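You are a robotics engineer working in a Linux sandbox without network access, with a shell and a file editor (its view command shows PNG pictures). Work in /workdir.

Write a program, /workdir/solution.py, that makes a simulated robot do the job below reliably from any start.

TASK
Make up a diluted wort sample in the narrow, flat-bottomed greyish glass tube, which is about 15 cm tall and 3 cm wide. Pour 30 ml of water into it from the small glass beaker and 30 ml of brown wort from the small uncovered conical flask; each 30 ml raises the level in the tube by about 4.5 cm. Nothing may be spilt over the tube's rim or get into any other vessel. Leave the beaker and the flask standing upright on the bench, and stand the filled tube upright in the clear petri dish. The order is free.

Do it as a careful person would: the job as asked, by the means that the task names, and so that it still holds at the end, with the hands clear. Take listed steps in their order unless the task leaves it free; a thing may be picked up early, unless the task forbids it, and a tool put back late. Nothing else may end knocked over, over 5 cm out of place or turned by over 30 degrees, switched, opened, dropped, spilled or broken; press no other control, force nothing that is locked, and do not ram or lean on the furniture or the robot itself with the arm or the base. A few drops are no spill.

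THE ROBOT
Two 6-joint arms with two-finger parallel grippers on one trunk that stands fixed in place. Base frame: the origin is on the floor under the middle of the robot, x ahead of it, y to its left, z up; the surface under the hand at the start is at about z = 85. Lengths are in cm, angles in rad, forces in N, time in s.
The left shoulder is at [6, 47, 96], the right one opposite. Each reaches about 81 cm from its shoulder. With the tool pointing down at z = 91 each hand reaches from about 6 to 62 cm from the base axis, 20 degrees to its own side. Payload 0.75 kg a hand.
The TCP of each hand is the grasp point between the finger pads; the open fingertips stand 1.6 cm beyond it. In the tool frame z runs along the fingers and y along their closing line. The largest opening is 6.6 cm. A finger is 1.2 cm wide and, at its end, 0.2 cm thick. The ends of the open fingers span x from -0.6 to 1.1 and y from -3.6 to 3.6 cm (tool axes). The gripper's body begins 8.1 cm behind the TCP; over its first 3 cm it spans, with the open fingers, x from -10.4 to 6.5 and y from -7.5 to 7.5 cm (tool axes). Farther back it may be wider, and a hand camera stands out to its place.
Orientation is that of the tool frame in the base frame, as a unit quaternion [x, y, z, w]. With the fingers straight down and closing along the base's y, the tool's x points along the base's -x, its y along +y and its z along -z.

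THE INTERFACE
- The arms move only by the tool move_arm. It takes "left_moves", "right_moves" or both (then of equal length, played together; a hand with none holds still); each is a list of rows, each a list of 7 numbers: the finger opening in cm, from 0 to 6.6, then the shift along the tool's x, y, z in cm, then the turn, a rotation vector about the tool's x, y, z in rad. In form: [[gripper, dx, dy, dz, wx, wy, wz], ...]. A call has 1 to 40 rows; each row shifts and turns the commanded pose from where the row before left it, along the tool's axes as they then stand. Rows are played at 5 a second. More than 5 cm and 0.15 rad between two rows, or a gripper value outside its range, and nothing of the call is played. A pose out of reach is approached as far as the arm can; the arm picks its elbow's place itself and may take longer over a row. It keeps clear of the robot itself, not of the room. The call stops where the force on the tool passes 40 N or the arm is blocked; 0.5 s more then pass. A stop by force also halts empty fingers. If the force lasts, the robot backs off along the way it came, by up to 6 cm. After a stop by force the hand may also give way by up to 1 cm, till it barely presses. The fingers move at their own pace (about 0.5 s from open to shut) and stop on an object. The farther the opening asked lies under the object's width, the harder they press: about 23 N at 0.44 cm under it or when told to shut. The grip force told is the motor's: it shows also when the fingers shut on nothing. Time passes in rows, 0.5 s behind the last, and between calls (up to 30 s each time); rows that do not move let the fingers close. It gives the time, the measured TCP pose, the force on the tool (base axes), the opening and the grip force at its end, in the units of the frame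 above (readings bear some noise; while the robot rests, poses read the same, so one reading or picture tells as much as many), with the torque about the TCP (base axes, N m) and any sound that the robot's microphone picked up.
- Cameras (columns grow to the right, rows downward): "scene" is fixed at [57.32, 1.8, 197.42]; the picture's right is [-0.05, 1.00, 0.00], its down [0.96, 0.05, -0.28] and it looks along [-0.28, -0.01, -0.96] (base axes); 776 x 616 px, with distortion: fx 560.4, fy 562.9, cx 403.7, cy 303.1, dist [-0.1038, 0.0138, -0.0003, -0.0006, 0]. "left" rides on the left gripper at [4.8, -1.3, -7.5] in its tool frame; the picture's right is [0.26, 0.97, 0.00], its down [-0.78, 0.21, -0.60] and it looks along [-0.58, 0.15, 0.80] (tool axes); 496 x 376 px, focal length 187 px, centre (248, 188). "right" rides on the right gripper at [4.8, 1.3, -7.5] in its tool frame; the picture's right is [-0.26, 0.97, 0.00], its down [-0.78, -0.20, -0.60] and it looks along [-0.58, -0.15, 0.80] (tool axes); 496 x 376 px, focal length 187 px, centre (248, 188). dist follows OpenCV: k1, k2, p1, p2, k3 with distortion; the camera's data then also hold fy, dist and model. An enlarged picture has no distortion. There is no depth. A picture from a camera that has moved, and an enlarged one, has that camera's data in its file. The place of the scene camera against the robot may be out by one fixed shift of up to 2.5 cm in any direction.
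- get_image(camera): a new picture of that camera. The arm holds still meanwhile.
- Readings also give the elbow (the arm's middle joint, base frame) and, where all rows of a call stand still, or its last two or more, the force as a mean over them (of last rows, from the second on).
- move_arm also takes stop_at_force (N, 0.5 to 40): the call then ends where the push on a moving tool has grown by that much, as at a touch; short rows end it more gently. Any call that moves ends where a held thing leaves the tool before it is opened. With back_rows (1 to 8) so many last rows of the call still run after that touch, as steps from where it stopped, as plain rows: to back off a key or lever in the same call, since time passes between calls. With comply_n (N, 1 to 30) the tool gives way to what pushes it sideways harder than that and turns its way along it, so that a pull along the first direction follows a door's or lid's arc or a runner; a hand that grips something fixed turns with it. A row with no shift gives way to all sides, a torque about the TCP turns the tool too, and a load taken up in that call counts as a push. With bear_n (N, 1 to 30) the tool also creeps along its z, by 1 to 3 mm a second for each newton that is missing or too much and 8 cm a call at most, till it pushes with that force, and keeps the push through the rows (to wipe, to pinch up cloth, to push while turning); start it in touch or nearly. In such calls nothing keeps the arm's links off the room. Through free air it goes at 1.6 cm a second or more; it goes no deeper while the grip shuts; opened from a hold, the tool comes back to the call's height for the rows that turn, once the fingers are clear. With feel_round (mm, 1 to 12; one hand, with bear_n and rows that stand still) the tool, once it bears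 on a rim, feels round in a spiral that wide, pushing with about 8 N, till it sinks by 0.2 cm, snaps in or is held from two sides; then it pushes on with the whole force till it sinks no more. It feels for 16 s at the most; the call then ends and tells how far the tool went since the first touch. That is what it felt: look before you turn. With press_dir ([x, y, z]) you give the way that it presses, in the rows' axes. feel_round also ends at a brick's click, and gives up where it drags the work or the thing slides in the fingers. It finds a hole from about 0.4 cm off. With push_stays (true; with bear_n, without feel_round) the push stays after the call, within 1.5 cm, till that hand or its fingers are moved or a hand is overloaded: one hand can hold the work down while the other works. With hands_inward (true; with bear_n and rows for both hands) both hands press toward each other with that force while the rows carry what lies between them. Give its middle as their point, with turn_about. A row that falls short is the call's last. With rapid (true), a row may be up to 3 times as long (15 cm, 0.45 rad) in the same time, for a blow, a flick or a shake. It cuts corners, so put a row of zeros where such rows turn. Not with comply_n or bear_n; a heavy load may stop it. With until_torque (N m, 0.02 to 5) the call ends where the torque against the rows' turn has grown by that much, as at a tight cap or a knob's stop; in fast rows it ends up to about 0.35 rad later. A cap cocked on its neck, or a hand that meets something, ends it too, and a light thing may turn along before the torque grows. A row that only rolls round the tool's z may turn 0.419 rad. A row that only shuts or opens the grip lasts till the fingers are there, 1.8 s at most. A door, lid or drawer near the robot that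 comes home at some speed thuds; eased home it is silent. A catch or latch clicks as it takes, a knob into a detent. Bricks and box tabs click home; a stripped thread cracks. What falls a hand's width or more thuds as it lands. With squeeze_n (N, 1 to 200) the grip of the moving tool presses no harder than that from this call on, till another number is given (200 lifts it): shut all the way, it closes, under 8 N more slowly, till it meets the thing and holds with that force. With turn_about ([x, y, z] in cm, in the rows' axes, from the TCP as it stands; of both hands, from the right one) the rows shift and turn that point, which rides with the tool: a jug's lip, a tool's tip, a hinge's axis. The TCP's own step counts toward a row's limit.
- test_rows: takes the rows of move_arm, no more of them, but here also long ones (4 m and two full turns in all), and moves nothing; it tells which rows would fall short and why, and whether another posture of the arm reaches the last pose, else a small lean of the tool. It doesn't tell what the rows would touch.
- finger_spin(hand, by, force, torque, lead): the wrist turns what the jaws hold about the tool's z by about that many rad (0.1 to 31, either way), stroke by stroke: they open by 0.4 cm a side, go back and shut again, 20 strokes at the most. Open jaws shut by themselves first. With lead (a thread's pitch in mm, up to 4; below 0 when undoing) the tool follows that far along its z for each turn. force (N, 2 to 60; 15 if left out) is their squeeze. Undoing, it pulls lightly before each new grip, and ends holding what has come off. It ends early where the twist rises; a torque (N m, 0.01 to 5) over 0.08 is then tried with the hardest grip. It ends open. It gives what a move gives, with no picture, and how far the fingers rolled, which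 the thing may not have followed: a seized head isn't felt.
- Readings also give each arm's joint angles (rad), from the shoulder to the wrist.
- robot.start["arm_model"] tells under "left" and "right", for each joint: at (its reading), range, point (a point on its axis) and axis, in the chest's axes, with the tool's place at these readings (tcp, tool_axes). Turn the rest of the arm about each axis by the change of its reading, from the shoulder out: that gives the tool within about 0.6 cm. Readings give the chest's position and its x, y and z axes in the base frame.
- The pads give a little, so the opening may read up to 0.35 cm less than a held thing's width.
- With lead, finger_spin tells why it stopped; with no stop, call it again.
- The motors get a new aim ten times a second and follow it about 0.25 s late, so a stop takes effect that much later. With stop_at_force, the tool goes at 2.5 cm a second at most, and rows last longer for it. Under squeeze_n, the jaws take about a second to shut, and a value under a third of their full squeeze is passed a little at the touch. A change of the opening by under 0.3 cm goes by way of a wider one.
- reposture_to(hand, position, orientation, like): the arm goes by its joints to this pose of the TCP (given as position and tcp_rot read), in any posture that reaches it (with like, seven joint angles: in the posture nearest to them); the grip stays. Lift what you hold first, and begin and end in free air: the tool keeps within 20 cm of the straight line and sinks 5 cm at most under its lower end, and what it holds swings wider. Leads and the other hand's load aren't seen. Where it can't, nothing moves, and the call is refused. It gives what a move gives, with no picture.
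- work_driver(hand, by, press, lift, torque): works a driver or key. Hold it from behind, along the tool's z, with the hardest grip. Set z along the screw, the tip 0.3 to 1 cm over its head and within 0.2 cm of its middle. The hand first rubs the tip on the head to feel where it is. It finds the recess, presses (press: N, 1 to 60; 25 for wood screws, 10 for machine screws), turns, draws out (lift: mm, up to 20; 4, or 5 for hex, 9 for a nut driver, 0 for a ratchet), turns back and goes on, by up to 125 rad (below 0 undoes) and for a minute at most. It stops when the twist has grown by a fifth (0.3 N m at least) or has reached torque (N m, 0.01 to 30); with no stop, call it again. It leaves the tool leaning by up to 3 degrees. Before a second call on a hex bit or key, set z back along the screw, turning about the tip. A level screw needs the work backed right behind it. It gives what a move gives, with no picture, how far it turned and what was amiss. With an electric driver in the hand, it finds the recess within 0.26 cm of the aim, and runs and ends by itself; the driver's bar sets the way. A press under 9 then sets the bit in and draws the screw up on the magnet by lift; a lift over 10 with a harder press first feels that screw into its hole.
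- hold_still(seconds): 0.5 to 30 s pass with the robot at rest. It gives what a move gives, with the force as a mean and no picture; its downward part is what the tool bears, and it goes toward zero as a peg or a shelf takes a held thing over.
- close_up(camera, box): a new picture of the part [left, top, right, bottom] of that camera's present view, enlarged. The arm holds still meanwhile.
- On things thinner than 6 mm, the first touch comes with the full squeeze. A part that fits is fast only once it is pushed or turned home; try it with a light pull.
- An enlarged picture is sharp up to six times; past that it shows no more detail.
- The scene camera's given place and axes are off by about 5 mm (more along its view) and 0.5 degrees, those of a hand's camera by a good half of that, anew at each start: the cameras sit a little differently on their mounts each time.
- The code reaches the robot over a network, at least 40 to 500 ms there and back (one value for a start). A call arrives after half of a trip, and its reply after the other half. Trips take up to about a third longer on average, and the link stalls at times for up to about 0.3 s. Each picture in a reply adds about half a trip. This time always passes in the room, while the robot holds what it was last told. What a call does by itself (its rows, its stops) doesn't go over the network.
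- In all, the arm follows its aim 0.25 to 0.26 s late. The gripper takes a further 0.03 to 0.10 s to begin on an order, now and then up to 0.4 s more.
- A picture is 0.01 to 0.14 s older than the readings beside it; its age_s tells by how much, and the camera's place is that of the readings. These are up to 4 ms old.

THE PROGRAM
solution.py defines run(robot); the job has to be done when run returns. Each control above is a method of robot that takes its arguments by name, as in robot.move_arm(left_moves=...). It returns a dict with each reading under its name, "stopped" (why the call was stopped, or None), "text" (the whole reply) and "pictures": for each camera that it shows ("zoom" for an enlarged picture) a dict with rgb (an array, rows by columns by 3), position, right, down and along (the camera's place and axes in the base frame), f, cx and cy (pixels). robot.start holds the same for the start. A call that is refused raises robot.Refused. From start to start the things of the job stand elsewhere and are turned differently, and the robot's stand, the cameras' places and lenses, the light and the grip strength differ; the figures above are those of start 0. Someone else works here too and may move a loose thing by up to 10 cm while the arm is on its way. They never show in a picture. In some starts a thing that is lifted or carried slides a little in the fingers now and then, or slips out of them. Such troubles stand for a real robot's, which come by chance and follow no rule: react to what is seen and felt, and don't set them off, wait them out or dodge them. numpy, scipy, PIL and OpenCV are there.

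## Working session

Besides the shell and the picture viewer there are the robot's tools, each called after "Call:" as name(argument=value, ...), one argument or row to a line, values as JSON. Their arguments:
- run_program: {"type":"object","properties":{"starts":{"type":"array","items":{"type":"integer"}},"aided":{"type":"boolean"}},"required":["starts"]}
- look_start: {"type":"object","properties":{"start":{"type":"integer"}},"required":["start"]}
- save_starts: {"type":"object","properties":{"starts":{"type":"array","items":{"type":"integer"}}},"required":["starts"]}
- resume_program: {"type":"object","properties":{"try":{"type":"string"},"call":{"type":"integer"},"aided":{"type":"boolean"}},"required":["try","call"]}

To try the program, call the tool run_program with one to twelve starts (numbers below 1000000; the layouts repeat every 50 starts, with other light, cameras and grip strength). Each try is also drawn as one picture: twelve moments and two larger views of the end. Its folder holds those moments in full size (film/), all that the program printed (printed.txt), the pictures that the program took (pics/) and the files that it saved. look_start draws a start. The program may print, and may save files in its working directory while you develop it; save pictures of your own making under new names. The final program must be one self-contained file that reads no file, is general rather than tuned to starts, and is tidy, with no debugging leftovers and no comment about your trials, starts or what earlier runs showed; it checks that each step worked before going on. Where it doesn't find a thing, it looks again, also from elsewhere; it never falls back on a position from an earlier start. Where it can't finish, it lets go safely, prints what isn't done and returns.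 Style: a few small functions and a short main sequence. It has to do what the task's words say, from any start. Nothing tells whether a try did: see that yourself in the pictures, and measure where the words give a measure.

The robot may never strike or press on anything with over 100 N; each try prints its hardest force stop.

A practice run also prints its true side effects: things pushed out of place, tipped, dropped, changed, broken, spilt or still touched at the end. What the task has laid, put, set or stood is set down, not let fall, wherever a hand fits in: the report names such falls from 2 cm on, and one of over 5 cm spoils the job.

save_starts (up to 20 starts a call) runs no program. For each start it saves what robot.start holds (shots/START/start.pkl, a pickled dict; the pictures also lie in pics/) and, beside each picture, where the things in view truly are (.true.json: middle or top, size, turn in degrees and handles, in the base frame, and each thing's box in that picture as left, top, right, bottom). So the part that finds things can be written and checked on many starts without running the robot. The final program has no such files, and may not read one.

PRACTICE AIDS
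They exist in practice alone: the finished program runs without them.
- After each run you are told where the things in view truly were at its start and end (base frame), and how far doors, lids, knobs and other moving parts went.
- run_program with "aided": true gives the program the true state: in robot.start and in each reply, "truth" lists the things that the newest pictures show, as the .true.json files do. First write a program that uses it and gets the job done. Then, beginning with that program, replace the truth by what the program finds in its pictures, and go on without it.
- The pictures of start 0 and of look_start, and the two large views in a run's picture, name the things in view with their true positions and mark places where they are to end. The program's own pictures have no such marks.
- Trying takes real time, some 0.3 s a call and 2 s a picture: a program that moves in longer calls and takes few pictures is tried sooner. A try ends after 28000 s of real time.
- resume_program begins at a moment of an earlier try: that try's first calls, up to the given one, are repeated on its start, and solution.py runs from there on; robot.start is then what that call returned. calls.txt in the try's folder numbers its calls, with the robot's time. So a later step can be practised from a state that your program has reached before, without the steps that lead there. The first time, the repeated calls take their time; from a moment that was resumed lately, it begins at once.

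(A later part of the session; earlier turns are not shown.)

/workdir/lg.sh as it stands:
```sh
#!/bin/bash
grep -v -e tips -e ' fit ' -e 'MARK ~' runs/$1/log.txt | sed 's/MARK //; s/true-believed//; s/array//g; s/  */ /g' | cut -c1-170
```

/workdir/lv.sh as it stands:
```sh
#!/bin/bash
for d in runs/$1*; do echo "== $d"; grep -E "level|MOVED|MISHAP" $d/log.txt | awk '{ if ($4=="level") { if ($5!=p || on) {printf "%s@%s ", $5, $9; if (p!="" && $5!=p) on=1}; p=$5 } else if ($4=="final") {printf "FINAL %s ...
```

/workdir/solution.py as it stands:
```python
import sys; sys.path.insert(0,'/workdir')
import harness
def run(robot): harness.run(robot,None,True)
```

```bash
cd /workdir && sed -n 420,830p main.py
```

```text
        self.lens = (inv(self.reading) @ np.r_[lab.robot.start["pictures"][name]["position"], 1])[:3]

    def forward(self, q):
        q = np.moveaxis(q, -1, 0)
        return (pose(self.shoulder, q[0], q[1]) @ pose(UPPER_ARM * UP, 0, q[2])
                @ pose(FOREARM * UP, *q[3:]) @ pose(WRIST * UP))

    def joints(self, tool):
        wrist = tool[..., :3, 3] - WRIST * tool[..., :3, 2] - self.shoulder
        span = norm(wrist, axis=-1)
        elbow = np.arccos(np.clip((span ** 2 - UPPER_ARM ** 2 - FOREARM ** 2) / (2 * UPPER_ARM * FOREARM), -1, 1))
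        turn = np.arctan2(wrist[..., 1], wrist[..., 0])
        lean = np.arccos(wrist[..., 2] / span) - np.arcsin(FOREARM * np.sin(elbow) / span)
        rest = np.swapaxes(pose(a=turn, b=lean + elbow)[..., :3, :3], -1, -2) @ tool[..., :3, :3]
        return vec(turn, lean, elbow, np.arctan2(rest[..., 1, 2], rest[..., 0, 2]),
                   np.arccos(np.clip(rest[..., 2, 2], -1, 1)), np.arctan2(rest[..., 2, 1], -rest[..., 2, 0]))

    def ease(self, tool):
        """1 or more for a pose well within reach, below 0 for one out of reach."""
        q = self.joints(tool)
        span = norm(tool[..., :3, 3] - WRIST * tool[..., :3, 2] - self.shoulder, axis=-1)
        room = np.minimum(q - JOINT_RANGE[0], JOINT_RANGE[1] - q).min(-1)
        return np.min([room / 0.25, q[..., 2] / STRETCHED, UPPER_ARM + FOREARM - span], 0)

    def bearing(self, point):
        return np.arctan2(point[1] - self.shoulder[1], point[0] - self.shoulder[0])

    def distance(self, points):
        return norm((points - self.shoulder)[..., :2], axis=-1)

    @property
    def reading(self):
        T = pose(self.lab.state[self.name + "_position"])
        T[:3, :3] = Rotation.from_quat(self.lab.state[self.name + "_tcp_rot"]).as_matrix()
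        return T

    @property
    def tool(self):
        return self.forward(self.joints(self.reading) + self.offsets)

    @property
    def width(self):
        return self.lab.state[self.name + "_grip_width"]

    def motor_angles(self, q):
        """What to command for the joints to reach q."""
        self.sense = np.clip(self.sense + (q + self.lead - self.aim) / 0.004, -1, 1)
        self.aim = q + self.lead
        return self.aim - self.offsets + FRICTION * self.sense

    def send(self, path, **options):
        """Go through a list of joint angles, one a row or, where they lie far apart, in more."""
        angles = np.array([self.joints(self.command), *map(self.motor_angles, path)])
        counts = (row_counts(self.forward(angles)) / 1.3).astype(int) + 2
        poses = self.forward(np.concatenate([np.linspace(*leg)[1:] for leg in zip(angles, angles[1:], counts)]))
        for part in np.split(poses, range(40, len(poses), 40)):
            steps = inv(np.r_[[self.command], part[:-1]]) @ part
            rows = np.c_[np.full(len(part), self.opening), steps[:, :3, 3],
                         Rotation.from_matrix(steps[:, :3, :3]).as_rotvec()]
            reply = self.lab.state = self.lab.robot.move_arm(**{self.name + "_moves": rows.tolist()}, **options)
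            self.command, self.goal = part[-1], path[-1]
            if reply["stopped"] or "out of reach" in reply["text"]:
                self.command, self.goal, self.lead = self.reading, self.joints(self.tool), -SAG
                raise Mishap(reply["stopped"] or f"the {self.name} hand fell short")

    def play(self, path):
        """Like send, but going on gently after a stop that the joints' own friction may have caused."""
        path = np.r_[np.linspace(self.goal, path[0], int(abs(path[0] - self.goal).max() / 0.03) + 2)[1:-1], path]
        try:
            self.send(path)
        except Mishap as why:
            if self.goal[2] > STRETCHED or "force" not in str(why):
                raise
            self.inch(path[norm(path - self.goal, axis=1).argmin():])

    def inch(self, path):
        """While the arm is stretched, move shoulder and elbow in turn, so that their friction does not add up."""
        log("INCH", self.goal)
        for i, q in enumerate(path):
            if self.goal[2] > STRETCHED:
                return self.play(path[i:])
            for still in 2 - np.argsort((q - self.goal)[1:3]):
                self.sense[still], self.aim = 0, self.goal + self.lead
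                self.send([self.goal, *blend(self.goal, np.where(np.arange(6) == still, self.goal, q), 3)])

    def safest_way(self, end):
        """Joint angles from here to the end, arched as much as it takes to pass over the bench."""
        t = np.linspace(0, 1, 21)[:, None]
        arches = np.arange(0, 1, 0.1)[:, None, None]
        ways = self.goal + t * (end - self.goal) - arches * np.sin(pi * t) * (0, 1, 0, 0, 0, 0)
        ahead = UPPER_ARM * np.sin(ways[..., 1]) + FOREARM * np.sin(ways[..., 1] + ways[..., 2])
        usable = ahead.min(1) >= min(10, ahead[0].min())            # the wrist stays off the shoulder's axis
        hand, other = placed(self.forward(ways), HAND), placed(self.lab.other(self).tool, HAND)
        apart = (norm(hand[..., None, :] - other, axis=-1) - HAND[:, 3:] - HAND[:, 3]).min((-1, -2))
        margins = [((hand[..., 2] - HAND[:, 3]).min(-1) - BULK_TOP) / 5, apart / 4,
                   (ways[..., 1] - JOINT_RANGE[0, 1]) / 0.1]
        return ways[np.where(usable, comfort(margins).sum(1) - 0.1 * arches.ravel(), -np.inf).argmax()]

    def swing(self, tool):
        """Move the empty hand through free air."""
        self.goal, self.lead = self.goal + self.lead + SAG, -SAG
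        way = self.safest_way(self.joints(tool))
        rows = np.r_[0, np.cumsum(row_counts(self.forward(way)) + 1e-3)]
        self.play(interp1d(rows / rows[-1], way, axis=0)(blend(0, 1, int(1.5 * rows[-1]) + 2).ravel()))

    def rest(self):
        """Before a pause, ask for no more than where the joints are, so that the hand does not creep up."""
        self.sense, self.aim = np.zeros(6), self.joints(self.tool) - SAG
        self.send([self.aim - self.lead])

    def settle(self):
        """Take the present error into the lead, till the hand is at its goal."""
        for _ in range(5):
            self.lead = np.clip(self.lead + 0.6 * (self.goal - self.joints(self.tool)), -0.04, 0.04)
            if norm((self.forward(self.goal) - self.tool)[:3, 3]) < 0.2:
                break
            self.play([self.goal])

    def set_jaws(self, *openings, **options):
        for self.opening in openings:
            self.send([self.goal] * 3, **options)

    def park(self):
        home = pose((14, 25 * self.side, 118), -1.2 * self.side, pi)
        if not np.allclose(self.goal, self.joints(home)):
            self.swing(home)


# ---------------------------------------------------------------- the bench

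class Lab:
    """The robot and what it knows of the bench."""

    def __init__(self, robot):
        self.robot, self.state = robot, robot.start
        self.arms = [Arm(self, "left", 1), Arm(self, "right", -1)]
        self.scene_correction = np.eye(4)
        self.wide = {}                  # each camera's last whole picture
        self.clutter = self.room = None
        self.carrier = None             # the hand that is at work on a vessel
        self.level = TUBE_FLOOR         # of the liquid in the tube
        self.targets = {}               # the level that each vessel is to fill it to
        self.flask = Glass("flask", ((3.5, 0), (4.1, 1.5), (1.62, 10.7), (1.62, 13.7), (1.85, 14.2)),
                           ((4.1, 1.2), (1.82, 14.1)), grip_at=(0, 12.1), grip_width=(2.9, 3.9), pitch=(0.17, 0.33),
                           reach=68, lip=1.85, onset=radians(84.5), fall=1.6, gain=86, shortfall=0.5)
        self.beaker = Glass("beaker", ((3.4, 0), (3.4, 8.8), (3.8, 9.5)),
                            ((3.38, 8.8), (3.8, 9.5)), grip_at=(3.3, 8.0), grip_width=(0.13, 0.9), pitch=(1.0, pi - 1.0),
                            reach=54, lip=4.25, onset=radians(69), fall=0.9, gain=30, shortfall=0.3)
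        self.dish = Glass("dish", ((4.4, 0), (4.4, 1.4)), ((4.33, 1.4),))
        self.tube = Glass("tube", ((1.56, 0), (1.56, 15)), ((1.56, 0), (1.56, 15)),
                          grip_at=(0, 11.2), grip_width=(2.5, 3.4), pitch=(0.17, 1.0))
        self.things = [self.flask, self.beaker, self.dish, self.tube]

    def other(self, arm):
        return self.arms[arm is self.arms[0]]

    def nearer_arm(self, glass):
        return min(self.arms, key=lambda arm: arm.distance(glass.foot))

    def correction(self, camera):
        return next((arm.tool @ inv(arm.reading) for arm in self.arms if arm.name == camera), self.scene_correction)

    def wait(self, seconds):
        self.state = self.robot.hold_still(seconds=seconds)

    def look(self, camera):
        data = self.robot.get_image(camera=camera)["pictures"][camera]
        self.wide[camera] = Picture(data, self.correction(camera))
        return self.wide[camera]

    def zoom(self, camera, point, radius):
        """A close-up of what lies within radius of a point; the camera stands as at its last look."""
        wide = self.wide[camera]
        size = np.array(wide.rgb.shape[1::-1])
        half = size * np.clip(radius * wide.scale(point) / size[1], 1 / 12, 1 / 2)
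        pixel = wide.pixels(point)
        middle = np.clip((pixel.real, pixel.imag), half, size - half)
        reply = self.robot.close_up(camera=camera, box=np.r_[middle - half, middle + half].tolist())
        return Picture(reply["pictures"]["zoom"], self.correction(camera))

    def confirm(self, glass, places, within, least=0.37):
        """Whether close-ups from above show the thing standing near one of the places; if so, note where it fits best."""
        radius, height = glass.rings[-1]
        halves = polar(radius, np.arange(8)[:, None] * pi / 4 + np.linspace(0, pi, 31), height)
        best = least
        for near in places:
            picture = self.zoom("scene", near + UP * glass.height / 2, 7 + within)
            foot, score = fit_standing(picture, glass, near, within + 2)
            rim_all_round = agreement(picture, [foot + halves], 2.0).min() > 0.12
            if score > best and rim_all_round and norm(foot - near) < within:
                best, glass.foot = score, foot
                glass.spout = find_spout(picture, foot) if glass is self.beaker else None
        return best > least

    def sees(self, glass, arm):
        """Whether the scene camera or the arm's own shows a thing where it was found."""
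        for camera, depth, slack in (("scene", 0, 0.8), (arm.name, 0.7, 1.6)):
            self.look(camera)
            picture = self.zoom(camera, glass.foot + UP * glass.height / 2, 10)
            foot, score = fit_standing(picture, glass, glass.foot, 1.5 + depth, depth)
            if norm(foot - glass.foot) < slack * min((score - 0.2) / 0.12, 1):
                return True
        return False

    def check_place(self, glass, arm):
        """Make sure that a thing has not been moved, unless a survey has shown that the hand merely hides it."""
        merely_hidden = glass.doubted is not None and norm(glass.doubted - glass.foot) < 0.8
        if not merely_hidden and not self.sees(glass, arm):
            glass.doubted = glass.foot
            raise Mishap(f"the {glass.name} is not seen where it was")

    def search(self, things, wide, width):
        """Try where each thing last stood, then the likely places in a wide picture. Gives those not found."""
        missing = []
        for glass in things:
            if glass.foot is None or not self.confirm(glass, [glass.foot], 2.5, 0.29):
                others = [other for other in self.things[:min(self.things.index(glass), 2)] if other not in missing]
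                if not self.confirm(glass, likely_feet(wide, glass, others), width):
                    missing.append(glass)
        return missing

    def clear_hands(self):
        if self.carrier:
            self.carrier.finish()
        for arm in self.arms:
            arm.park()

    def survey(self):
        """Find all four things, if need be with hints from the hands' cameras, and map the rest."""
        self.clear_hands()
        missing = self.search(self.things, self.look("scene"), 3)
        for arm, turn in [(arm, turn) for turn in (0.8, 0.3, -0.3) for arm in self.arms]:
            if missing:
                arm.swing(pose(arm.shoulder + polar(30, -turn * arm.side, 24), -turn * arm.side, pi - 0.15))
                wide = self.look(arm.name)
                arm.park()
                missing = self.search(missing, wide, 7)
        if missing:
            raise Mishap("not seen standing on the bench: " + ", ".join(glass.name for glass in missing))
        self.map_clutter()
        log("survey", [(g.name, g.foot[:2] - self.robot.truth[g.name]["centre"][:2] if g.name in self.robot.truth else g.foot[:2]) for g in self.things])

    def map_clutter(self):
        """Distances in the scene picture to unknown things of each height, and to those or the bench's edge."""
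        wide = self.wide["scene"]

        def depth_in(mask):
            return cv2.distanceTransform(mask.astype(np.uint8), cv2.DIST_L2, 5) / wide.scale(vec(45, 10, BENCH))

        grid = vec(*np.mgrid[15:100:0.5, -90:100:2], BENCH).reshape(-1, 3)
        front = np.percentile(grid[wide.read(framed(wide.bench), grid) > 0, 0], 1)
        top = fill_hull(np.zeros_like(wide.bench), wide.pixels(grid[grid[:, 0] > front + 1]))
        ware = np.zeros_like(top)
        for glass in self.things:
            fill_hull(ware, wide.pixels(glass.foot + glass.hull(0.7)))
        free = cv2.morphologyEx(wide.bench | ware, cv2.MORPH_CLOSE, np.ones((11, 11)))
        free &= 1 - blots(wide.black > 0.5 + ware, 7)
        taken = top & (1 - free)
        distance = depth_in(1 - taken) - depth_in(taken) + 1
        self.clutter = {CLUTTER_TOP: distance, BULK_TOP: np.maximum(distance, depth_in(distance > -3.7) - 6.5)}
        self.room = depth_in(top & free)

    def clearance(self, centres, radii, ignore=()):
        """The least gap between a set of balls and what stands on the bench. A ball is free if
        bare bench shows behind it or, with room to spare for knobs that overhang, under it."""
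        behind, under = (self.wide["scene"].pixels(points) for points in (centres, centres * (1, 1, 0) + BENCH * UP))
        z, spare = centres[..., 2], np.maximum(1.8 - radii, 0)
        gap = np.minimum(*(np.max([lookup(distance, behind), lookup(distance, under) - spare, z - top], 0)
                           for top, distance in self.clutter.items()))
        for glass in self.things:
            if glass not in (*ignore, self.dish) and glass.foot is not None:
                radius, height = np.transpose(glass.profile)
                beside = norm((centres - glass.foot)[..., :2], axis=-1) - np.interp(z - BENCH, height, radius)
                gap = np.minimum(gap, np.maximum(beside, z - BENCH - glass.height))
        return (gap - radii).min(-1)


# ---------------------------------------------------------------- calibration

TIPS = np.array([[0.35, 3.5, 0.8], [0.35, -3.5, 0.8]])


def showing_poses(lab, arm):
    """Poses as unlike each other as can be that show the fingertips against something light."""
    wide = lab.wide["scene"]
    x, y, z, yaw, pitch, roll = rng.uniform((30, -10, 112, -1, -0.3, -1), (50, 28, 135, 1, 0.8, 1), (6000, 6)).T
    y = y * arm.side
    tools = pose(vec(x, y, z), arm.bearing((x, y)) + yaw, pi / 2 + pitch, roll)
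    hand, tips = placed(tools, HAND), placed(tools, TIPS)
    light = wide.read(cv2.blur(framed(1 - wide.black), (35, 35)), tips).min(1)
    tools = tools[(arm.ease(tools) > 1) & ((hand[..., 2] - HAND[:, 3]).min(1) > BULK_TOP + 4)
                  & (light > 0.97) & (sight_gap(wide.eye, tips, hand[:, 6:], HAND[6:, 3]) > 1.5)]
    postures = arm.joints(tools) * (2, 3, 2, 0.6, 1.5, 0.3)
    novelty = norm(postures - postures.mean(0), axis=1) + 9
    for _ in range(min(16, len(tools))):
        i = novelty.argmax()
        novelty = np.minimum(novelty, norm(postures - postures[i], axis=1))
        yield tools[i]


def calibrate(lab):
    """Fit the offsets of all joints and the scene camera's true place to pictures of the fingertips."""
    eye, sightings = lab.look("scene").eye, []
    for arm in lab.arms:
        found = []
        for tool in showing_poses(lab, arm):
            arm.swing(tool)
            picture = lab.zoom("scene", arm.tool[:3, 3], 9)
            pixels = find_fingertips(picture, arm.tool, TIPS)
            if pixels is not None:
                found.append((arm, arm.joints(arm.reading), picture, pixels))
            if len(found) == 8:
                break
        arm.park()
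        if len(found) < 5:
            raise Mishap(f"the {arm.name} fingertips were not seen")
        sightings += found

    def misfit(x):
        errors = [x / np.r_[[1.3] * 3, [0.006] * 3, [0.02, 0.02, 0.02, 0.05, 0.05, 0.05] * 2]]
        for arm, q, picture, pixels in sightings:
            offsets = x[6:].reshape(2, 6)[lab.arms.index(arm)]
            tips = placed(inv(nudge(x[:6], eye)) @ arm.forward(q + offsets), TIPS)
            error = (picture.pixels(tips) - pixels) / picture.scale(tips[0]) / 0.07
            errors += [error.real, error.imag]
        return np.concatenate(errors)

    x = least_squares(misfit, np.zeros(18), loss="soft_l1", f_scale=2).x
    log("calib", x[:3], np.degrees(x[3:]), (0.07 * misfit(x)[18:]).std().round(3))
    lab.scene_correction = nudge(x[:6], eye)
    lab.arms[0].offsets, lab.arms[1].offsets = x[6:].reshape(2, 6)


# ---------------------------------------------------------------- planning

def standing(glass, foot, heading, lift=0):
    """Stance of an upright vessel on or over the bench."""
    return vec(*np.moveaxis(foot + polar(glass.lip, heading, glass.height + lift), -1, 0), heading, 0)


def pouring(tube, glass, heading, lift):
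    """Stances that bring a vessel from behind the tube to the end of a pour."""
    return [vec(*np.moveaxis(tube.foot + polar(-back, heading, tube.height + rise), -1, 0), heading, tilt)
            for back, rise, tilt in ((4, lift + 1, 0.63 * glass.onset), (THROW, glass.fall + 1.5, glass.onset - 0.23),
                                     (THROW, glass.fall, glass.onset + 0.21))]


def body_pose(glass):
    """Pose of a vessel's foot in the frame of its lip."""
    return pose((-glass.lip, 0, -glass.height))


def grasp_pose(glass, yaw, pitch):
    """Pose of the tool in the frame of the lip."""
    return body_pose(glass) @ pose((-glass.grip_at[0], 0, glass.grip_at[1]), yaw, pi / 2 + pitch)


def plan(lab, glass, place=None):
    """Choose arm, grasp and route to stand a vessel at a place or, with no place, to pour from it.
    While pouring, neither the vessel nor the hand may hide the tube from the other arm."""
    radii, heights = np.transpose(glass.profile)
    h = np.linspace(radii[0] / 2, glass.height - radii[-1] / 2, 5)
    ball_radii = np.r_[HAND[:, 3], 1.1 * np.interp(h, heights, radii)]

    def build(yaw, x):
        pitch, start, turn, lift, end_lift, *aside = x.T
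        route = [standing(glass, glass.foot, start, height) for height in (0, lift)]
        if place is None:
            route += pouring(lab.tube, glass, start + turn, end_lift)
        else:
            route += [standing(glass, place + vec(*aside, 0), start + turn, height) for height in (end_lift, 0)]
        return grasp_pose(glass, yaw, pitch), np.array(route)

    def margins(arm, yaw, x):
        grasp, route = build(yaw, x)
        found = []
        for leg, (a, b) in enumerate(zip(route, route[1:])):
            lips = lip_pose(np.linspace(a, b, 12 if leg == 1 else 3))
            tools = lips @ grasp
            balls = np.concatenate([placed(tools, HAND), placed(lips @ body_pose(glass), np.outer(h, UP))], -2)
            gap = lab.clearance(balls, ball_radii, [glass, lab.tube] if leg > 1 and place is None else [glass])
            jump = abs(np.diff(arm.joints(tools), axis=0)).max((0, 2))
            found += [np.minimum(arm.ease(tools).min(0), 3 - 2 * jump), gap.min(0) / 2.5]
        return np.array(found)

    def merit(arm, yaw, x):
        pitch, start, turn, lift, end_lift, *aside = x.T
        away = start + turn - (lab.other(arm).bearing(lab.tube.foot) if place is None else arm.bearing(place))
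        hiding = [np.cos(away) - 0.2, (place is None) * (-2 * np.cos(pitch) * np.sin(yaw) * np.sin(away) - 0.4)]
        flaws = [1.3 * (pitch - np.mean(glass.pitch)), 0.4 * np.hypot(*aside), *np.maximum(hiding, 0)]
        return comfort(margins(arm, yaw, x)) - np.square(flaws).sum(0) + 0.005 * (lift + end_lift) - 0.02 * abs(turn)

    spout, leeway = (0, pi) if glass.spout is None else (glass.spout, 0 if place is None else 2.4)
    low, high = np.transpose([glass.pitch, (spout - leeway, spout + leeway), (-3.6, 3.6),
                              (5.5, LIFT), (5.5, LIFT), (-0.8, 0.8), (-0.8, 0.8)])
    options = [(arm, yaw, *maximise(lambda x: merit(arm, yaw, x), low, high))
               for arm in lab.arms for yaw in (pi / 2, -pi / 2)]
    arm, yaw, x, _ = max(options, key=lambda option: option[3])
    log("plan", glass.name, arm.name, int(np.sign(yaw)), x, round(_, 2), margins(arm, yaw, x[None])[:, 0])
    return Carrier(lab, arm, glass, *build(yaw, x), margins(arm, yaw, x[None]).min())


def watching_pose(lab, pourer):
    """A pose of the free hand whose camera sees the whole tube and the pouring lip, and its least margin."""
    arm, foot, heading = lab.other(pourer.arm), lab.tube.foot, pourer.route[-1][3]
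    busy = placed(lip_pose(pourer.route[2:]) @ pourer.grasp, HAND).reshape(-1, 3)
    radii = np.tile(HAND[:, 3], len(pourer.route) - 2)

    def build(x):
        azimuth, distance, height, pitch = x.T
        lens = foot + polar(distance, heading + azimuth, height)
```

```bash
cd /workdir && sed -n 830,1230p main.py
```

```text
        lens = foot + polar(distance, heading + azimuth, height)
        return pose(lens, heading + azimuth + pi - 0.2 * arm.side, pi / 2 + pitch) @ pose(-arm.lens)

    def margins(x):
        tools = build(x)
        hand, lens = placed(tools, HAND), placed(tools, arm.lens[None])
        apart = (norm(hand[:, :, None] - busy, axis=-1) - HAND[:, 3:] - radii).min((1, 2))
        sight = sight_gap(lens, foot + np.outer(range(14), UP), busy[-2 * len(HAND):], radii[-2 * len(HAND):])
        ray = foot + (lens - foot) * np.linspace(0.15, 0.6, 8)[:, None]
        return np.array([arm.ease(tools), (apart - 2) / 4, sight - 0.8, lab.clearance(hand, HAND[:, 3]) / 3,
                         lab.clearance(ray, 0, [lab.tube, lab.dish, pourer.glass]) / 2.5])

    def merit(x):
        foot_cut_off = np.maximum(np.arctan2(x[:, 2], x[:, 1]) - x[:, 3] - 0.07, 0)
        return 2 * comfort(margins(x)) - 5 * foot_cut_off - norm((abs(x) - (1.0, 21, 30, 1.0)) * (0.6, 0.04, 0.04, 1), axis=1)

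    x, _ = maximise(merit, (-2, 18, 26, 0.8), (2, 28, 34, 1.15))
    log("watch", x, round(_, 2), margins(x[None])[:, 0])
    return build(x), margins(x[None]).min()


def plan_pour(lab, glass):
    hand = plan(lab, glass)
    hand.watch_from, margin = watching_pose(lab, hand)
    hand.margin = min(hand.margin, margin)
    return hand


def handy_places(lab, glass, reaches):
    """Some free places within each (arm, reach), the best first, as (foot, merit); the present one has a bonus."""
    feet = np.r_[[glass.foot], vec(*np.mgrid[28:55:0.5, -30:30:0.5], BENCH).reshape(-1, 3)]
    margins = [(lab.wide["scene"].read(lab.room, feet) - glass.radius - 1) / 3,
               (lab.clearance(feet[:, None], glass.radius, [glass]) - 2) / 6,
               (norm(feet - lab.dish.foot, axis=1) - glass.radius - 5.5) / 3]
    margins += [1 + (reach - arm.distance(feet)) / 8 for arm, reach in reaches]
    merits = np.minimum(np.min(margins, 0), 1) + 0.1 * np.minimum(margins, 2).mean(0)
    merits[0] += 0.25
    for _ in range(6):
        foot = feet[merits.argmax()]
        yield foot, merits.max()
        merits[norm(feet - foot, axis=1) < 5] = -np.inf


def pouring_place(lab):
    """A place for the tube that is handy for both arms and leaves a free way for both pours and on to the dish."""
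    reaches = [(arm, 74) for arm in lab.arms]
    reaches += [(lab.nearer_arm(glass), glass.reach) for glass in (lab.flask, lab.beaker)]
    jobs = ((-3, plan_pour, lab.flask), (-0.5, plan_pour, lab.beaker), (-3, plan, lab.tube, lab.dish.foot))
    present, best, best_merit = lab.tube.foot, None, -np.inf
    for lab.tube.foot, merit in list(handy_places(lab, lab.tube, reaches)):
        for worst, planner, *arguments in jobs:
            if merit > best_merit:
                merit += np.clip(1.5 * (planner(lab, *arguments).margin - 0.7), worst, 0)
                log("station", arguments[0].name, lab.tube.foot, round(merit, 2))
        if merit > best_merit:
            best, best_merit = lab.tube.foot, merit
    lab.tube.foot = present
    return best


# ---------------------------------------------------------------- handling

class Carrier:
    """An arm that takes a vessel along a route."""

    def __init__(self, lab, arm, glass, grasp, route, margin):
        self.lab, self.arm, self.glass, self.grasp, self.route, self.margin = lab, arm, glass, grasp, route, margin
        self.stance, self.passed, self.holding = route[1], 1, False
        self.watch_from = None          # for a pour, the pose of the other hand

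    @property
    def body(self):
        return self.arm.tool @ inv(self.grasp) @ body_pose(self.glass)

    def move(self, stance, speed=10, rate=0.3):
        change = stance - self.stance
        seconds = max(norm(change[:3]) / speed, norm(change[3:]) / rate)
        way, self.stance = blend(self.stance, stance, int(5 * seconds) + 2), stance
        try:
            self.arm.play(self.arm.joints(lip_pose(way) @ self.grasp))
        except Mishap:
            lip = self.arm.tool @ inv(self.grasp)
            self.stance = way[norm(lip_pose(way) - lip, axis=(1, 2)).argmin()]
            raise
        finally:
            lost = self.holding and self.arm.width < 0.12
            self.holding &= not lost
        if lost:
            raise Mishap(f"the {self.glass.name} slipped from the fingers")

    def go(self, index):
        """Along the route, forward or back, to the stance of that index."""
        while self.passed != index:
            following = self.passed + np.sign(index - self.passed)
            self.move(self.route[following])
            self.passed = following

    def hover(self, stance, height):
        self.move(stance + (0, 0, height, 0, 0))
        self.arm.settle()

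    def tip(self, tilt, rate=0.3):
        """Tilt the vessel about its lip over the tube."""
        self.move(np.r_[self.route[-1, :4], tilt], 3, rate)

    def tip_back(self):
        self.move(self.stance + (0, 0, 0.5, 0, -0.12))
        self.move(self.route[3])
        self.arm.rest()

    def adopt(self, body):
        """Note how the vessel is seen to sit in the fingers, and move the hand to make up for it."""
        mark("held", self)
        self.grasp = body_pose(self.glass) @ inv(body) @ self.arm.tool
        self.move(self.stance)
        mark("measured", self)

    def take(self):
        arm, glass = self.arm, self.glass
        if self.margin < -0.6:
            raise Mishap(f"there is no free way to handle the {glass.name}")
        arm.swing(lip_pose(self.stance) @ self.grasp)
        self.lab.carrier = self
        self.hover(self.route[0], 5)
        mark("hover", self)
        self.lab.check_place(glass, arm)
        self.move(self.route[0], 4)
        arm.settle()
        mark("before grip", self)
        arm.set_jaws(0, squeeze_n=6)
        arm.set_jaws(0, squeeze_n=200)
        mark("gripped", self)
        if not glass.grip_width[0] < arm.width < glass.grip_width[1]:
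            raise Mishap(f"the grip on the {glass.name} missed")
        self.holding = True
        if glass is self.lab.beaker:
            self.lift_by_rim()
        else:
            self.move(self.route[1], 7)
        mark("lifted", self)

    def lift_by_rim(self):
        """Lift a vessel that has little room to slide, and see that it still sits as it was gripped."""
        before = self.lab.look(self.arm.name)
        self.move(self.route[1], 7)
        if likeness(before, self.lab.look(self.arm.name), placed(self.body, self.glass.hull())) < 0.45:
            raise Mishap(f"the {self.glass.name} slid in the fingers")

    def straighten(self):
        """Hold the tube upright again if it has swung in the fingers."""
        for _ in range(3):
            self.lab.look(self.arm.name)
            seen = fit_swung(self.lab.zoom(self.arm.name, self.arm.tool[:3, 3] - 3 * UP, 5), self.glass, self.body)
            mark("lean", self)
            if norm((seen - self.body)[:3, 2]) < 0.09:
                break
            self.adopt(seen)

    def set_down(self, stance):
        """Lower the vessel till the hand is felt to be held up, and let go."""
        if self.glass is self.lab.tube:
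            self.straighten()
        self.hover(stance, 4.5)
        mark("held", self)
        for height in np.linspace(3.1, -2.9, 11):
            before = self.arm.tool[2, 3]
            self.move(stance + (0, 0, height, 0, 0), 2)
            if self.lab.state[self.arm.name + "_contact_force"][2] > 7 + 15 * (before - self.arm.tool[2, 3]):
                break
        mark("down %.1f" % height, self)
        self.holding = False
        self.arm.rest()
        self.arm.set_jaws(self.arm.width + 0.6, self.arm.width + 1.5, 6.6)
        mark("released", self)

    def finish(self):
        """Stand the vessel back where it was taken, if it is still held, and lift the hand off it."""
        if self.holding:
            self.move(self.route[self.passed])
            self.arm.rest()
            self.lab.other(self.arm).park()
            self.go(1)
            self.set_down(self.route[0])
        self.arm.set_jaws(6.6)
        self.move(self.route[self.passed])
        self.lab.carrier = None


class Gauge:
    """The free hand's camera, set to watch the tube from the side."""

    def __init__(self, lab, pourer):
        self.lab, self.arm = lab, lab.other(pourer.arm)
        self.find_level = self.wort_level if pourer.glass is lab.flask else self.surface_level
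        self.shift, self.dry, self.zero = np.zeros(3), None, 0

    def view(self, point):
        picture = self.lab.zoom(self.arm.name, point, 10)
        picture.eye += self.shift
        return picture

    def take_post(self, post):
        tube = self.lab.tube
        self.arm.swing(post)
        self.arm.rest()
        self.lab.look(self.arm.name)
        seen, score = fit_standing(self.view(tube.foot + 8 * UP), tube, tube.foot, 2.3, 0.8)
        if score < 0.26:
            raise Mishap("the tube is not seen where it was")
        self.shift = tube.foot - seen

    def walls(self):
        """Lightness and warmth of colour of the tube's far and near wall, a row for each height of SCALE."""
        foot = self.lab.tube.foot
        picture = self.view(foot + 8 * UP)
        away = np.arctan2(*(foot - picture.eye)[1::-1]) + np.linspace(-0.9, 0.9, 41)
        colour = np.log(cv2.GaussianBlur(picture.rgb.astype(np.float32), (0, 0), 1.5) + 10)
        colour = vec(colour.mean(2), colour[..., 0] - colour[..., 2])
        return [picture.read(colour, foot + polar(radius, away, SCALE[:, None])) for radius in (1.45, -1.45)]

    def wort_level(self):
        """On the far wall, the top of what has turned brown, dark or glinting; drops cover too little to count."""
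        light, warm = np.moveaxis(self.walls()[0] - self.dry, -1, 0)
        above = SCALE > min(self.lab.level + 5, 12.5)
        light, warm = light - np.percentile(light[above], 55), warm - np.percentile(warm[above], 35)
        wet = ((warm > 0.028) | (light > 0.1) | (light < -0.2)).astype(np.uint8)
        cover = cv2.morphologyEx(wet, cv2.MORPH_CLOSE, np.ones((5, 1))).mean(1)
        return max(SCALE[np.cumsum(cover - 0.75).argmax()] + 0.1, TUBE_FLOOR)

    def surface_level(self):
        """The height at which both walls show the edge of a surface, brown or not; NaN if there is none."""
        below_less_above = np.outer(np.repeat([1, -1], 6), np.ones(7)) / 42
        far, near = (cv2.filter2D(wall, -1, below_less_above) / (0.08, 0.04) for wall in self.walls())
        edges = np.tanh([norm(far, axis=2), abs(near[..., 0]) + near[..., 1]])
        scores = np.percentile(edges, 30, axis=2).prod(0) * (abs(SCALE - self.lab.level - 2) < 3) * (SCALE < 12)
        log("surface", scores.max().round(2))
        return SCALE[scores.argmax()] if scores.max() > 0.13 else np.nan

    def tare(self):
        """Note how the dry wall looks, and how the known level reads from here."""
        far, top = self.walls()[0], min(self.lab.level, 11) + 1.3
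        self.dry = np.where(SCALE[:, None, None] > top, far, np.median(far[abs(SCALE - top - 0.6) < 0.6], 0))
        level = self.read_at_rest()
        self.zero = np.clip(level - self.lab.level, -0.6, 0.6)
        self.lab.level = level - self.zero

    def read(self):
        level = self.find_level() - self.zero
        mark("level %.2f" % (level + self.zero), self.lab.carrier, seen=self.lab.tube.foot - self.shift)
        return level

    def read_at_rest(self):
        """The level, once two readings agree."""
        level = np.nan
        for _ in range(8):
            self.lab.wait(2)
            last, level = level, self.read()
            if abs(level - last) < 0.15:
                return level
        raise Mishap("the level in the tube cannot be read")


# ---------------------------------------------------------------- the job

def stand(lab, glass, place, base=None):
    """Stand a vessel at a place, on the bench or on a base."""
    if norm(place - glass.foot) > 2.5:
        hand = plan(lab, glass, place)
        hand.take()
        hand.go(2)
        if base and not lab.sees(base, hand.arm):
            hand.go(1)
            lab.check_place(base, hand.arm)
            hand.go(2)
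        hand.set_down(hand.route[3])
        glass.foot = place
        lab.survey()
    if norm((base.foot if base else place) - glass.foot) > 2.5:
        raise Mishap(f"the {glass.name} does not stand where it was put")


def near_place(lab, glass, arms):
    """A free place for a vessel within easy reach of one of the arms."""
    places = [next(handy_places(lab, glass, [(arm, glass.reach - 5)])) for arm in arms]
    return max(places, key=lambda place: place[1])[0]


def arrange(lab):
    """Stand vessels and tube so that both arms can work at the tube."""
    for glass in (lab.flask, lab.beaker):
        nearest = lab.nearer_arm(glass).distance(glass.foot)
        if nearest > glass.reach:
            arms = [arm for arm in lab.arms if arm.distance(glass.foot) <= max(nearest, glass.reach + 10)]
            stand(lab, glass, near_place(lab, glass, arms))
    stand(lab, lab.tube, pouring_place(lab))


def trickle(hand, gauge, target):
    """Tilt on while watching the level, no farther than the missing liquid calls for."""
    lab, gain, times, tilts = hand.lab, hand.glass.gain, [], []
    enough = max(target - AFTERFLOW, lab.level + 0.15)
    while hand.stance[4] < hand.route[-1, 4]:
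        lab.level = max(lab.level, gauge.read())
        if lab.level > enough:
            break
        times.append(lab.state["clock"])
        tilts.append(np.arccos(hand.body[2, 2]))
        under_way = gain * max(tilts[-1] - np.interp(times[-1] - FLOW_LAG, times, tilts), 0)
        hand.tip(hand.stance[4] + np.clip(target - lab.level - under_way, 0.05, 0.6) / gain)


def dose(hand, gauge, target):
    """Tilt on by what brings most of the missing liquid, and let it run out."""
    rise = 0.6 * (target - gauge.lab.level) + 0.8
    hand.tip(min(hand.stance[4] + rise / hand.glass.gain, hand.route[-1, 4]), 0.012)
    hand.lab.wait(FLOW_LAG - 1)


def pour(lab, glass, let_flow):
    """Pour from a vessel, in as many goes as it takes to raise the level in the tube by one portion."""
    target = lab.targets.setdefault(glass, lab.level + PORTION)
    if lab.level > target - glass.shortfall:
        return
    hand = plan_pour(lab, glass)
    if hand.margin < (0.1 if glass.spout is None else 0.35):
        place = near_place(lab, glass, [hand.arm])
        if plan(lab, glass, place).margin > min(hand.margin, -0.3):
            stand(lab, glass, place)
            hand = plan_pour(lab, glass)
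    gauge = Gauge(lab, hand)
    hand.take()
    hand.go(2)
    hand.arm.rest()
    gauge.take_post(hand.watch_from)
    hand.go(3)
    hand.arm.settle()
    hand.arm.rest()
    gauge.tare()
    middle = hand.stance[:3] - polar(5, hand.stance[3])
    hand.adopt(fit_held([gauge.view(middle), lab.zoom("scene", middle, 10)], glass, hand.body))
    tilt = glass.onset - 0.1
    for _ in range(8):
        if lab.level > target - glass.shortfall:
            return lab.survey()
        hand.tip(tilt)
        hand.arm.settle()
        let_flow(hand, gauge, target)
        tilt = hand.stance[4] - 0.4 / glass.gain
        hand.tip_back()
        lab.level = gauge.read_at_rest()
        mark("final level %.2f" % (lab.level + gauge.zero), hand, seen=lab.tube.foot - gauge.shift)
    raise Mishap(f"too little has come from the {glass.name}")


def serve(lab):
    stand(lab, lab.tube, lab.dish.foot + 0.4 * UP, lab.dish)


def log(*a): pass
def mark(*a, **k): pass


def attempt(lab, step, *arguments):
    """Try a step till it has worked, with a fresh look at the bench after each mishap."""
    for tries in range(7):
        try:
            if tries:
                lab.survey()
            step(lab, *arguments)
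            return True
        except (Mishap, lab.robot.Refused) as why:
            print("Mishap:", why)
            log("MISHAP", why)
    return False


def prepare(lab):
    lab.clear_hands()
    calibrate(lab)
    lab.survey()


def run(robot):
    lab = Lab(robot)
    steps = {"finding the glassware": (prepare,),
             "making room to pour": (arrange,),
             "pouring the wort": (pour, lab.flask, trickle),
             "pouring the water": (pour, lab.beaker, dose),
             "standing the tube in the dish": (serve,)}
    for done, step in enumerate(steps.values()):
        if not attempt(lab, *step):
            attempt(lab, Lab.clear_hands)
            print("Not done:", ", ".join(list(steps)[done:]))
            return
    print(f"Done: the tube stands in the dish, filled to {lab.level:.1f} cm.")
```

```bash
cd /workdir && for r in 4002 5001 5009 5012; do echo == $r; bash lg.sh 046_start$r | grep -B7 -A2 MISHAP; done
```

```text
== 4002
#274 t=532 released beaker w=6.60 tilt 0.1 true 0 [-0.59 -0.49 -0.27] lag [-0.02 -0.1 -0.1 ]
#283 t=546 survey [('flask', ([0.69, 0.12])), ('beaker', ([-0.11, -0.18])), ('dish', ([ 0.11, -0.11])), ('tube', ([0.11, 0.04]))]
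#283 t=546 plan tube left 1 [ 0.47 -2.23 0.22 9.92 16.64 -0.12 -0.19] 0.08 [1.03 4.6 0.95 2.07 0.94 1.4 ]
#290 t=569 hover tube w=6.58 tilt 0.1 true 0 [-0.06 0. -4.94] lag [-0.05 -0.04 -0.06]
#298 t=578 before grip tube w=6.58 tilt 0.3 true 0 [-0.22 -0.12 0.07] lag [ 0.12 0.06 -0.07]
#300 t=584 gripped tube w=2.91 tilt 0.4 true 1 [-0.24 0.07 -0.02] lag [ 0.11 -0.09 0.22]
#301 t=587 move_arm TEXT ['stopped in row 9 (left hand): the held thing left the tool; the commanded pose is now the measured one'] stopped in row 9 (left hand): the held
#301 t=587 MISHAP stopped in row 9 (left hand): the held thing left the tool; the commanded pose is now the measured one
#310 t=600 survey [('flask', ([0.68, 0.09])), ('beaker', ([-0.09, -0.17])), ('dish', ([ 0.08, -0.1 ])), ('tube', ([ 0.09, -0.05]))]
#310 t=600 plan tube right 1 [ 0.54 -1.78 0.76 15.45 5.5 0.02 -0.17] 0.07 [1.09 3.94 0.94 2.01 0.94 2.01]
== 5001
#96 t=257 plan flask right -1 [ 0.19 2.36 -0.13 6.88 10.31 0.32 0.43] -0.22 [0.65 1.2 0.66 1.03 0.89 3.07 1.31 1.8 ]
#96 t=257 watch [ 0.24 25.29 27.46 1.03] -0.5 [0.97 1.03 1.02 4.06 1.03]
#104 t=281 hover flask w=6.59 tilt 0.3 true 0 [ 0.39 0.45 -4.85] lag [-0.08 -0.06 -0.15]
#111 t=288 before grip flask w=6.59 tilt 0.3 true 0 [0.24 0.45 0.16] lag [ 0.07 -0.06 -0.16]
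#113 t=291 gripped flask w=3.42 tilt 0.6 true 1 [0.55 0.26 0.44] lag [-0.15 0.07 -0.44]
#114 t=293 lifted flask w=0.58 tilt 1.4 true 0 [ 1.51 0.63 -5.7 ] lag [-0.22 0.23 -1.18]
#115 t=294 move_arm TEXT ['stopped in row 2 (right hand): the held thing left the tool; the commanded pose is now the measured one'] stopped in row 2 (right hand): the he
#115 t=294 MISHAP stopped in row 2 (right hand): the held thing left the tool; the commanded pose is now the measured one
#124 t=309 survey [('flask', ([-0.33, -0.39])), ('beaker', ([-0.27, -0.25])), ('dish', ([-0.36, -0.17])), ('tube', ([-0.33, -0.23]))]
#124 t=309 plan flask left 1 [ 0.23 -1.9 -0.43 15.63 7.77 -0.22 -0.06] -0.3 [1.11 2.19 1.03 1.7 1.01 0.96 1.01 0.37]
== 5009
#207 t=482 survey [('flask', ([0.64, 0.08])), ('beaker', ([0.4 , 0.01])), ('dish', ([ 0.45, -0.04])), ('tube', ([0.38, 0.03]))]
#207 t=482 plan beaker right -1 [ 1.08 0.51 1.59 11.62 7.72 0.25 -0.03] -0.57 [0.75 2.37 0.74 0.73 0.85 4.99 0.99 3.94]
#207 t=482 watch [-0.35 27.52 26.91 0.99] -0.5 [0.93 0.99 2.26 1.42 3.58]
#210 t=500 hover beaker w=6.60 tilt 0.3 true 0 [-0.44 0.09 -5.09] lag [ 0.03 -0.1 0.13]
#213 t=504 before grip beaker w=6.60 tilt 0.1 true 0 [-0.48 0.03 -0.08] lag [ 0.06 -0.01 0.13]
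#215 t=508 gripped beaker w=0.61 tilt 0.2 true 0 [-0.52 0.01 0.48] lag [ 0.01 -0.11 -0.43]
#217 t=512 move_arm TEXT ['stopped in row 10 (right hand): the held thing left the tool; the commanded pose is now the measured one'] stopped in row 10 (right hand): the 
#217 t=512 MISHAP stopped in row 10 (right hand): the held thing left the tool; the commanded pose is now the measured one
#228 t=523 survey [('flask', ([0.63, 0.09])), ('beaker', ([0.43, 0.05])), ('dish', ([ 0.45, -0.07])), ('tube', ([0.38, 0.03]))]
#228 t=523 plan beaker right -1 [ 1.17 0.47 2.11 16.84 5.51 0.02 0.09] -0.26 [1.01 2.81 0.79 1.26 0.88 2.51 1.21 2.5 ]
== 5012
#197 t=401 released flask w=6.60 tilt 1.7 true 0 [-0.05 -0.6 -0.29] lag [-0.08 0.03 -0.02]
#205 t=413 survey [('flask', ([-0.21, -0. ])), ('beaker', ([-0.06, 0.07])), ('dish', ([-0.15, 0.29])), ('tube', ([0.08, 0.09]))]
#205 t=413 plan beaker right -1 [ 1.33 3.3 0.01 5.53 16.06 0.02 -0.17] -0.03 [0.87 1.24 0.87 1.31 0.97 7.05 1.26 7.37]
#205 t=413 watch [-1.09 26.04 30.41 1.03] -0.22 [ 1.09 0.96 2.09 5.03 12.06]
#210 t=431 hover beaker w=6.60 tilt 0.3 true 0 [-0.05 -0.07 -5.02] lag [ 0.09 -0.02 0.09]
#214 t=436 before grip beaker w=6.60 tilt 0.3 true 0 [ 0.08 -0.1 -0.08] lag [-0.02 -0. 0.14]
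#216 t=438 gripped beaker w=0.33 tilt 0.2 true 0 [ 0.05 -0.59 0.1 ] lag [ 0.01 -0.06 -0.06]
#219 t=441 MISHAP the beaker slid in the fingers
#226 t=449 held beaker w=0.39 tilt 0.4 true 10 [ 0.71 -0.35 -2.51] lag [-0.13 0.06 -0.06]
#232 t=458 down 0.1 beaker w=0.55 tilt 2.0 true 0 [-0.19 -0.51 -1.73] lag [0.38 0.12 1.76]
#236 t=464 released beaker w=6.60 tilt 1.9 true 0 [-0.22 -0.36 -1.79] lag [0.11 0.01 1.09]
#244 t=475 survey [('flask', ([-0.21, 0.03])), ('beaker', ([-0.1 , 0.03])), ('dish', ([-0.15, 0.28])), ('tube', ([0.07, 0.08]))]
#244 t=475 plan beaker right -1 [ 1.33 3.46 -0.13 5.5 15.47 0.05 -0.11] -0.09 [0.79 1.63 0.79 1.35 1. 7.05 1.14 7.29]
#244 t=475 watch [-1.07 26.16 30.93 1.02] -0.22 [ 1.07 0.97 1.85 5.05 12.02]
#246 t=490 hover beaker w=6.60 tilt 0.4 true 0 [ 0.01 -0.04 -5.02] lag [0.09 0.03 0.06]
#249 t=493 before grip beaker w=6.60 tilt 0.2 true 0 [0.06 0.06 0.18] lag [ 0.04 -0.09 -0.13]
#251 t=496 gripped beaker w=0.38 tilt 0.2 true 0 [ 0.09 -0.58 0.32] lag [ 0.01 -0.05 -0.28]
#253 t=498 MISHAP the beaker slipped from the fingers
#262 t=509 survey [('flask', ([-0.2 , 0.02])), ('beaker', ([-0.05, 0.05])), ('dish', ([-0.13, 0.29])), ('tube', ([0.08, 0.09]))]
#262 t=509 plan beaker right -1 [ 1.15 3.54 -0.52 5.53 17. -0.11 -0.01] -0.4 [0.68 1.46 0.68 1.42 1.1 6.49 1.42 7.06]
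```

```bash
cd /workdir && bash lv.sh 046; python3 aim.py 046; cat mk.py
```

```text
== runs/046_start4002
0.30@70.8 0.80@81.8 1.10@82.5 1.40@82.5 1.60@83.2 2.45@83.4 3.10@83.8 3.60@84.4 4.40@84.6 4.85@70.4 4.85@70.3 FINAL 4.85
4.80@55.5 4.75@55.4 6.10@55.4 6.00@55.5 FINAL 6.00
8.50@56.0 FINAL 8.50
9.60@55.6 9.55@55.6 FINAL 9.55
#301 t=587 MISHAP stopped in row 9 (left hand): the held thing left the tool; the commanded pose is now the measured one
== runs/046_start5001
#115 t=294 MISHAP stopped in row 2 (right hand): the held thing left the tool; the commanded pose is now the measured one
0.30@70.8 1.30@82.9 1.40@83.2 2.00@83.2 2.20@83.5 2.90@84.7 3.75@84.7 4.10@84.8 4.40@84.8 4.75@71.4 4.70@71.4 FINAL 4.70
4.60@55.9 4.55@55.9 6.95@55.9 6.95@55.9 FINAL 6.95
8.70@55.5 FINAL 8.70
9.25@55.3 FINAL 9.25
== runs/046_start5005
0.30@70.6 0.50@83.4 1.00@83.9 1.70@83.9 2.30@84.6 2.70@84.8 3.30@85.2 3.85@85.3 3.90@85.3 4.20@85.9 4.90@71.3 4.90@71.2 FINAL 4.90
5.10@55.8 6.65@56.0 6.65@56.0 FINAL 6.65
8.95@56.1 FINAL 8.95
9.50@56.3 FINAL 9.50
== runs/046_start5007
0.30@71.5 1.45@84.8 2.25@85.2 2.50@86.1 3.25@86.3 3.90@86.3 4.45@86.8 4.65@70.9 4.60@70.9 FINAL 4.60
4.35@55.4 6.10@55.4 6.10@55.4 FINAL 6.10
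7.90@55.5 FINAL 7.90
9.10@55.0 FINAL 9.10
== runs/046_start5009
0.30@70.0 1.00@83.6 1.95@83.7 2.30@84.1 3.00@84.7 3.70@84.7 4.20@85.5 5.05@71.1 5.00@71.0 FINAL 5.00
#217 t=512 MISHAP stopped in row 10 (right hand): the held thing left the tool; the commanded pose is now the measured one
5.05@55.5 5.65@55.8 5.65@55.8 FINAL 5.65
8.55@55.7 8.50@55.7 FINAL 8.50
9.75@55.6 FINAL 9.75
== runs/046_start5012
0.30@70.6 1.20@84.8 1.90@85.1 1.90@85.3 2.35@86.0 3.20@86.5 3.90@86.8 4.40@86.8 4.75@71.5 4.80@71.5 FINAL 4.80
#219 t=441 MISHAP the beaker slid in the fingers
#253 t=498 MISHAP the beaker slipped from the fingers
4.50@56.1 4.55@56.1 7.05@56.1 7.05@56.1 FINAL 7.05
8.75@55.7 FINAL 8.75
== runs/046_start5014
0.30@71.7 1.15@83.6 1.60@83.8 2.05@84.0 2.35@84.5 3.10@85.4 3.80@85.4 4.10@85.4 4.40@85.3 4.55@70.8 4.50@70.9 FINAL 4.50
4.95@55.1 6.20@56.3 6.15@56.2 FINAL 6.15
8.90@55.7 FINAL 8.90
9.90@55.9 FINAL 9.90
== runs/046_start5017
0.30@71.0 0.60@85.8 1.70@86.0 2.40@86.3 2.55@86.8 3.15@87.0 3.75@87.3 4.15@88.1 4.80@71.5 4.85@71.4 FINAL 4.85
4.55@55.7 4.90@55.7 4.95@55.7 6.90@56.3 6.85@56.3 FINAL 6.85
8.80@55.9 8.75@56.0 FINAL 8.75
9.60@56.3 FINAL 9.60
== runs/046_start5019
0.30@70.6 0.65@85.3 1.20@85.9 2.25@86.2 2.80@86.5 3.35@87.0 3.80@87.0 4.10@87.4 4.60@87.4 4.90@70.8 4.90@70.8 FINAL 4.90
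4.90@55.6 7.50@56.0 7.50@56.0 FINAL 7.50
9.10@55.9 FINAL 9.10
== runs/046_start5022
0.30@71.1 1.00@83.8 1.50@84.3 2.25@84.8 2.65@85.1 3.05@85.2 3.75@85.8 4.05@85.9 4.25@86.0 4.70@70.7 4.70@70.8 FINAL 4.70
4.70@55.8 4.75@55.8 6.20@55.6 6.20@55.5 FINAL 6.20
8.80@55.6 FINAL 8.80
9.40@55.3 FINAL 9.40
046_4002 | [-.44 -.02 1.7 ] bel [-.33 .13 1.84] az .8 | [-.29 -.14 1.07] bel [-.46 -.02 .99] az -1.1
046_5001 | [-.51 -.  1.6 ] bel [-.32 .04 1.75] az 1.0 | [-.69 .17 .99] bel [-.59 -.06 1.09] az -1.2
046_5005 | [-.64 -.19 1.71] bel [-.48 .02 1.91] az .8 | [-.31 -.08 1.05] bel [-.44 -.01 1. ] az -1.1
046_5007 | [-.3  .32 1.89] bel [-.29 .21 1.89] az 1.0 | [-.44 .02 1. ] bel [-.52 -.02 1. ] az -1.1
046_5009 | [-.2  .05 1.81] bel [-.32 -.09 1.76] az -1.7 | [-.54 -.22 .62] bel [-.5 -.  .79] az -.8
046_5012 | [-.46 .2  1.82] bel [-.32 .11 1.75] az 1.0 | [-.56 -.02 1.13] bel [-.48 -.04 1.12] az -1.1
046_5014 | [-.39 -.13 1.7 ] bel [-.47 -.05 1.37] az -.2 | [-.54 .04 .89] bel [-.43 -.06 .88] az .9
046_5017 | [-.31 .13 1.6 ] bel [-.19 .03 1.71] az .8 | [-.54 .02 .76] bel [-.47 -.05 .93] az 1.1
046_5019 | [-.41 .19 1.73] bel [-.37 .13 1.68] az .8 | [-.55 .07 1.13] bel [-.45 .03 1.17] az -1.1
046_5022 | [-.37 .27 1.84] bel [-.29 .14 1.85] az .8 | [-.43 .04 1.01] bel [-.49 -.01 .84] az -1.1
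flask [-0.4   0.08  1.74 -0.34  0.07  1.75] [0.12 0.16 0.09 0.08 0.09 0.15]
beaker [-0.49 -0.01  0.96 -0.48 -0.02  0.98] [0.12 0.11 0.16 0.04 0.03 0.12]
"""main.py -> solution.py without the development hooks"""
import re
s=open('main.py').read()
s=s.replace('def log(*a): pass\ndef mark(*a, **k): pass\n\n\n','')
s=''.join(l for l in s.splitlines(True) if not re.match(r'\s+(log|mark)\(',l))
s=s.replace('''    foot, score = maximise(lambda feet: standing_match(picture, glass, feet, 2.0, masked=True),
                           near - reach, near + reach, int(2000 * width))
    return foot, score
''','''    return maximise(lambda feet: standing_match(picture, glass, feet, 2.0, masked=True),
                    near - reach, near + reach, int(2000 * width))
''')
s=s.replace('''        level = self.find_level() - self.zero
        return level
''','''        return self.find_level() - self.zero
''')
assert 'truth' not in s and not re.search(r'(?<![.\w])(log|mark)\(',s)
compile(s,'solution.py','exec'); open('solution.py','w').write(s)
print(len(s.splitlines()),'lines, longest',max(map(len,s.splitlines())))
```

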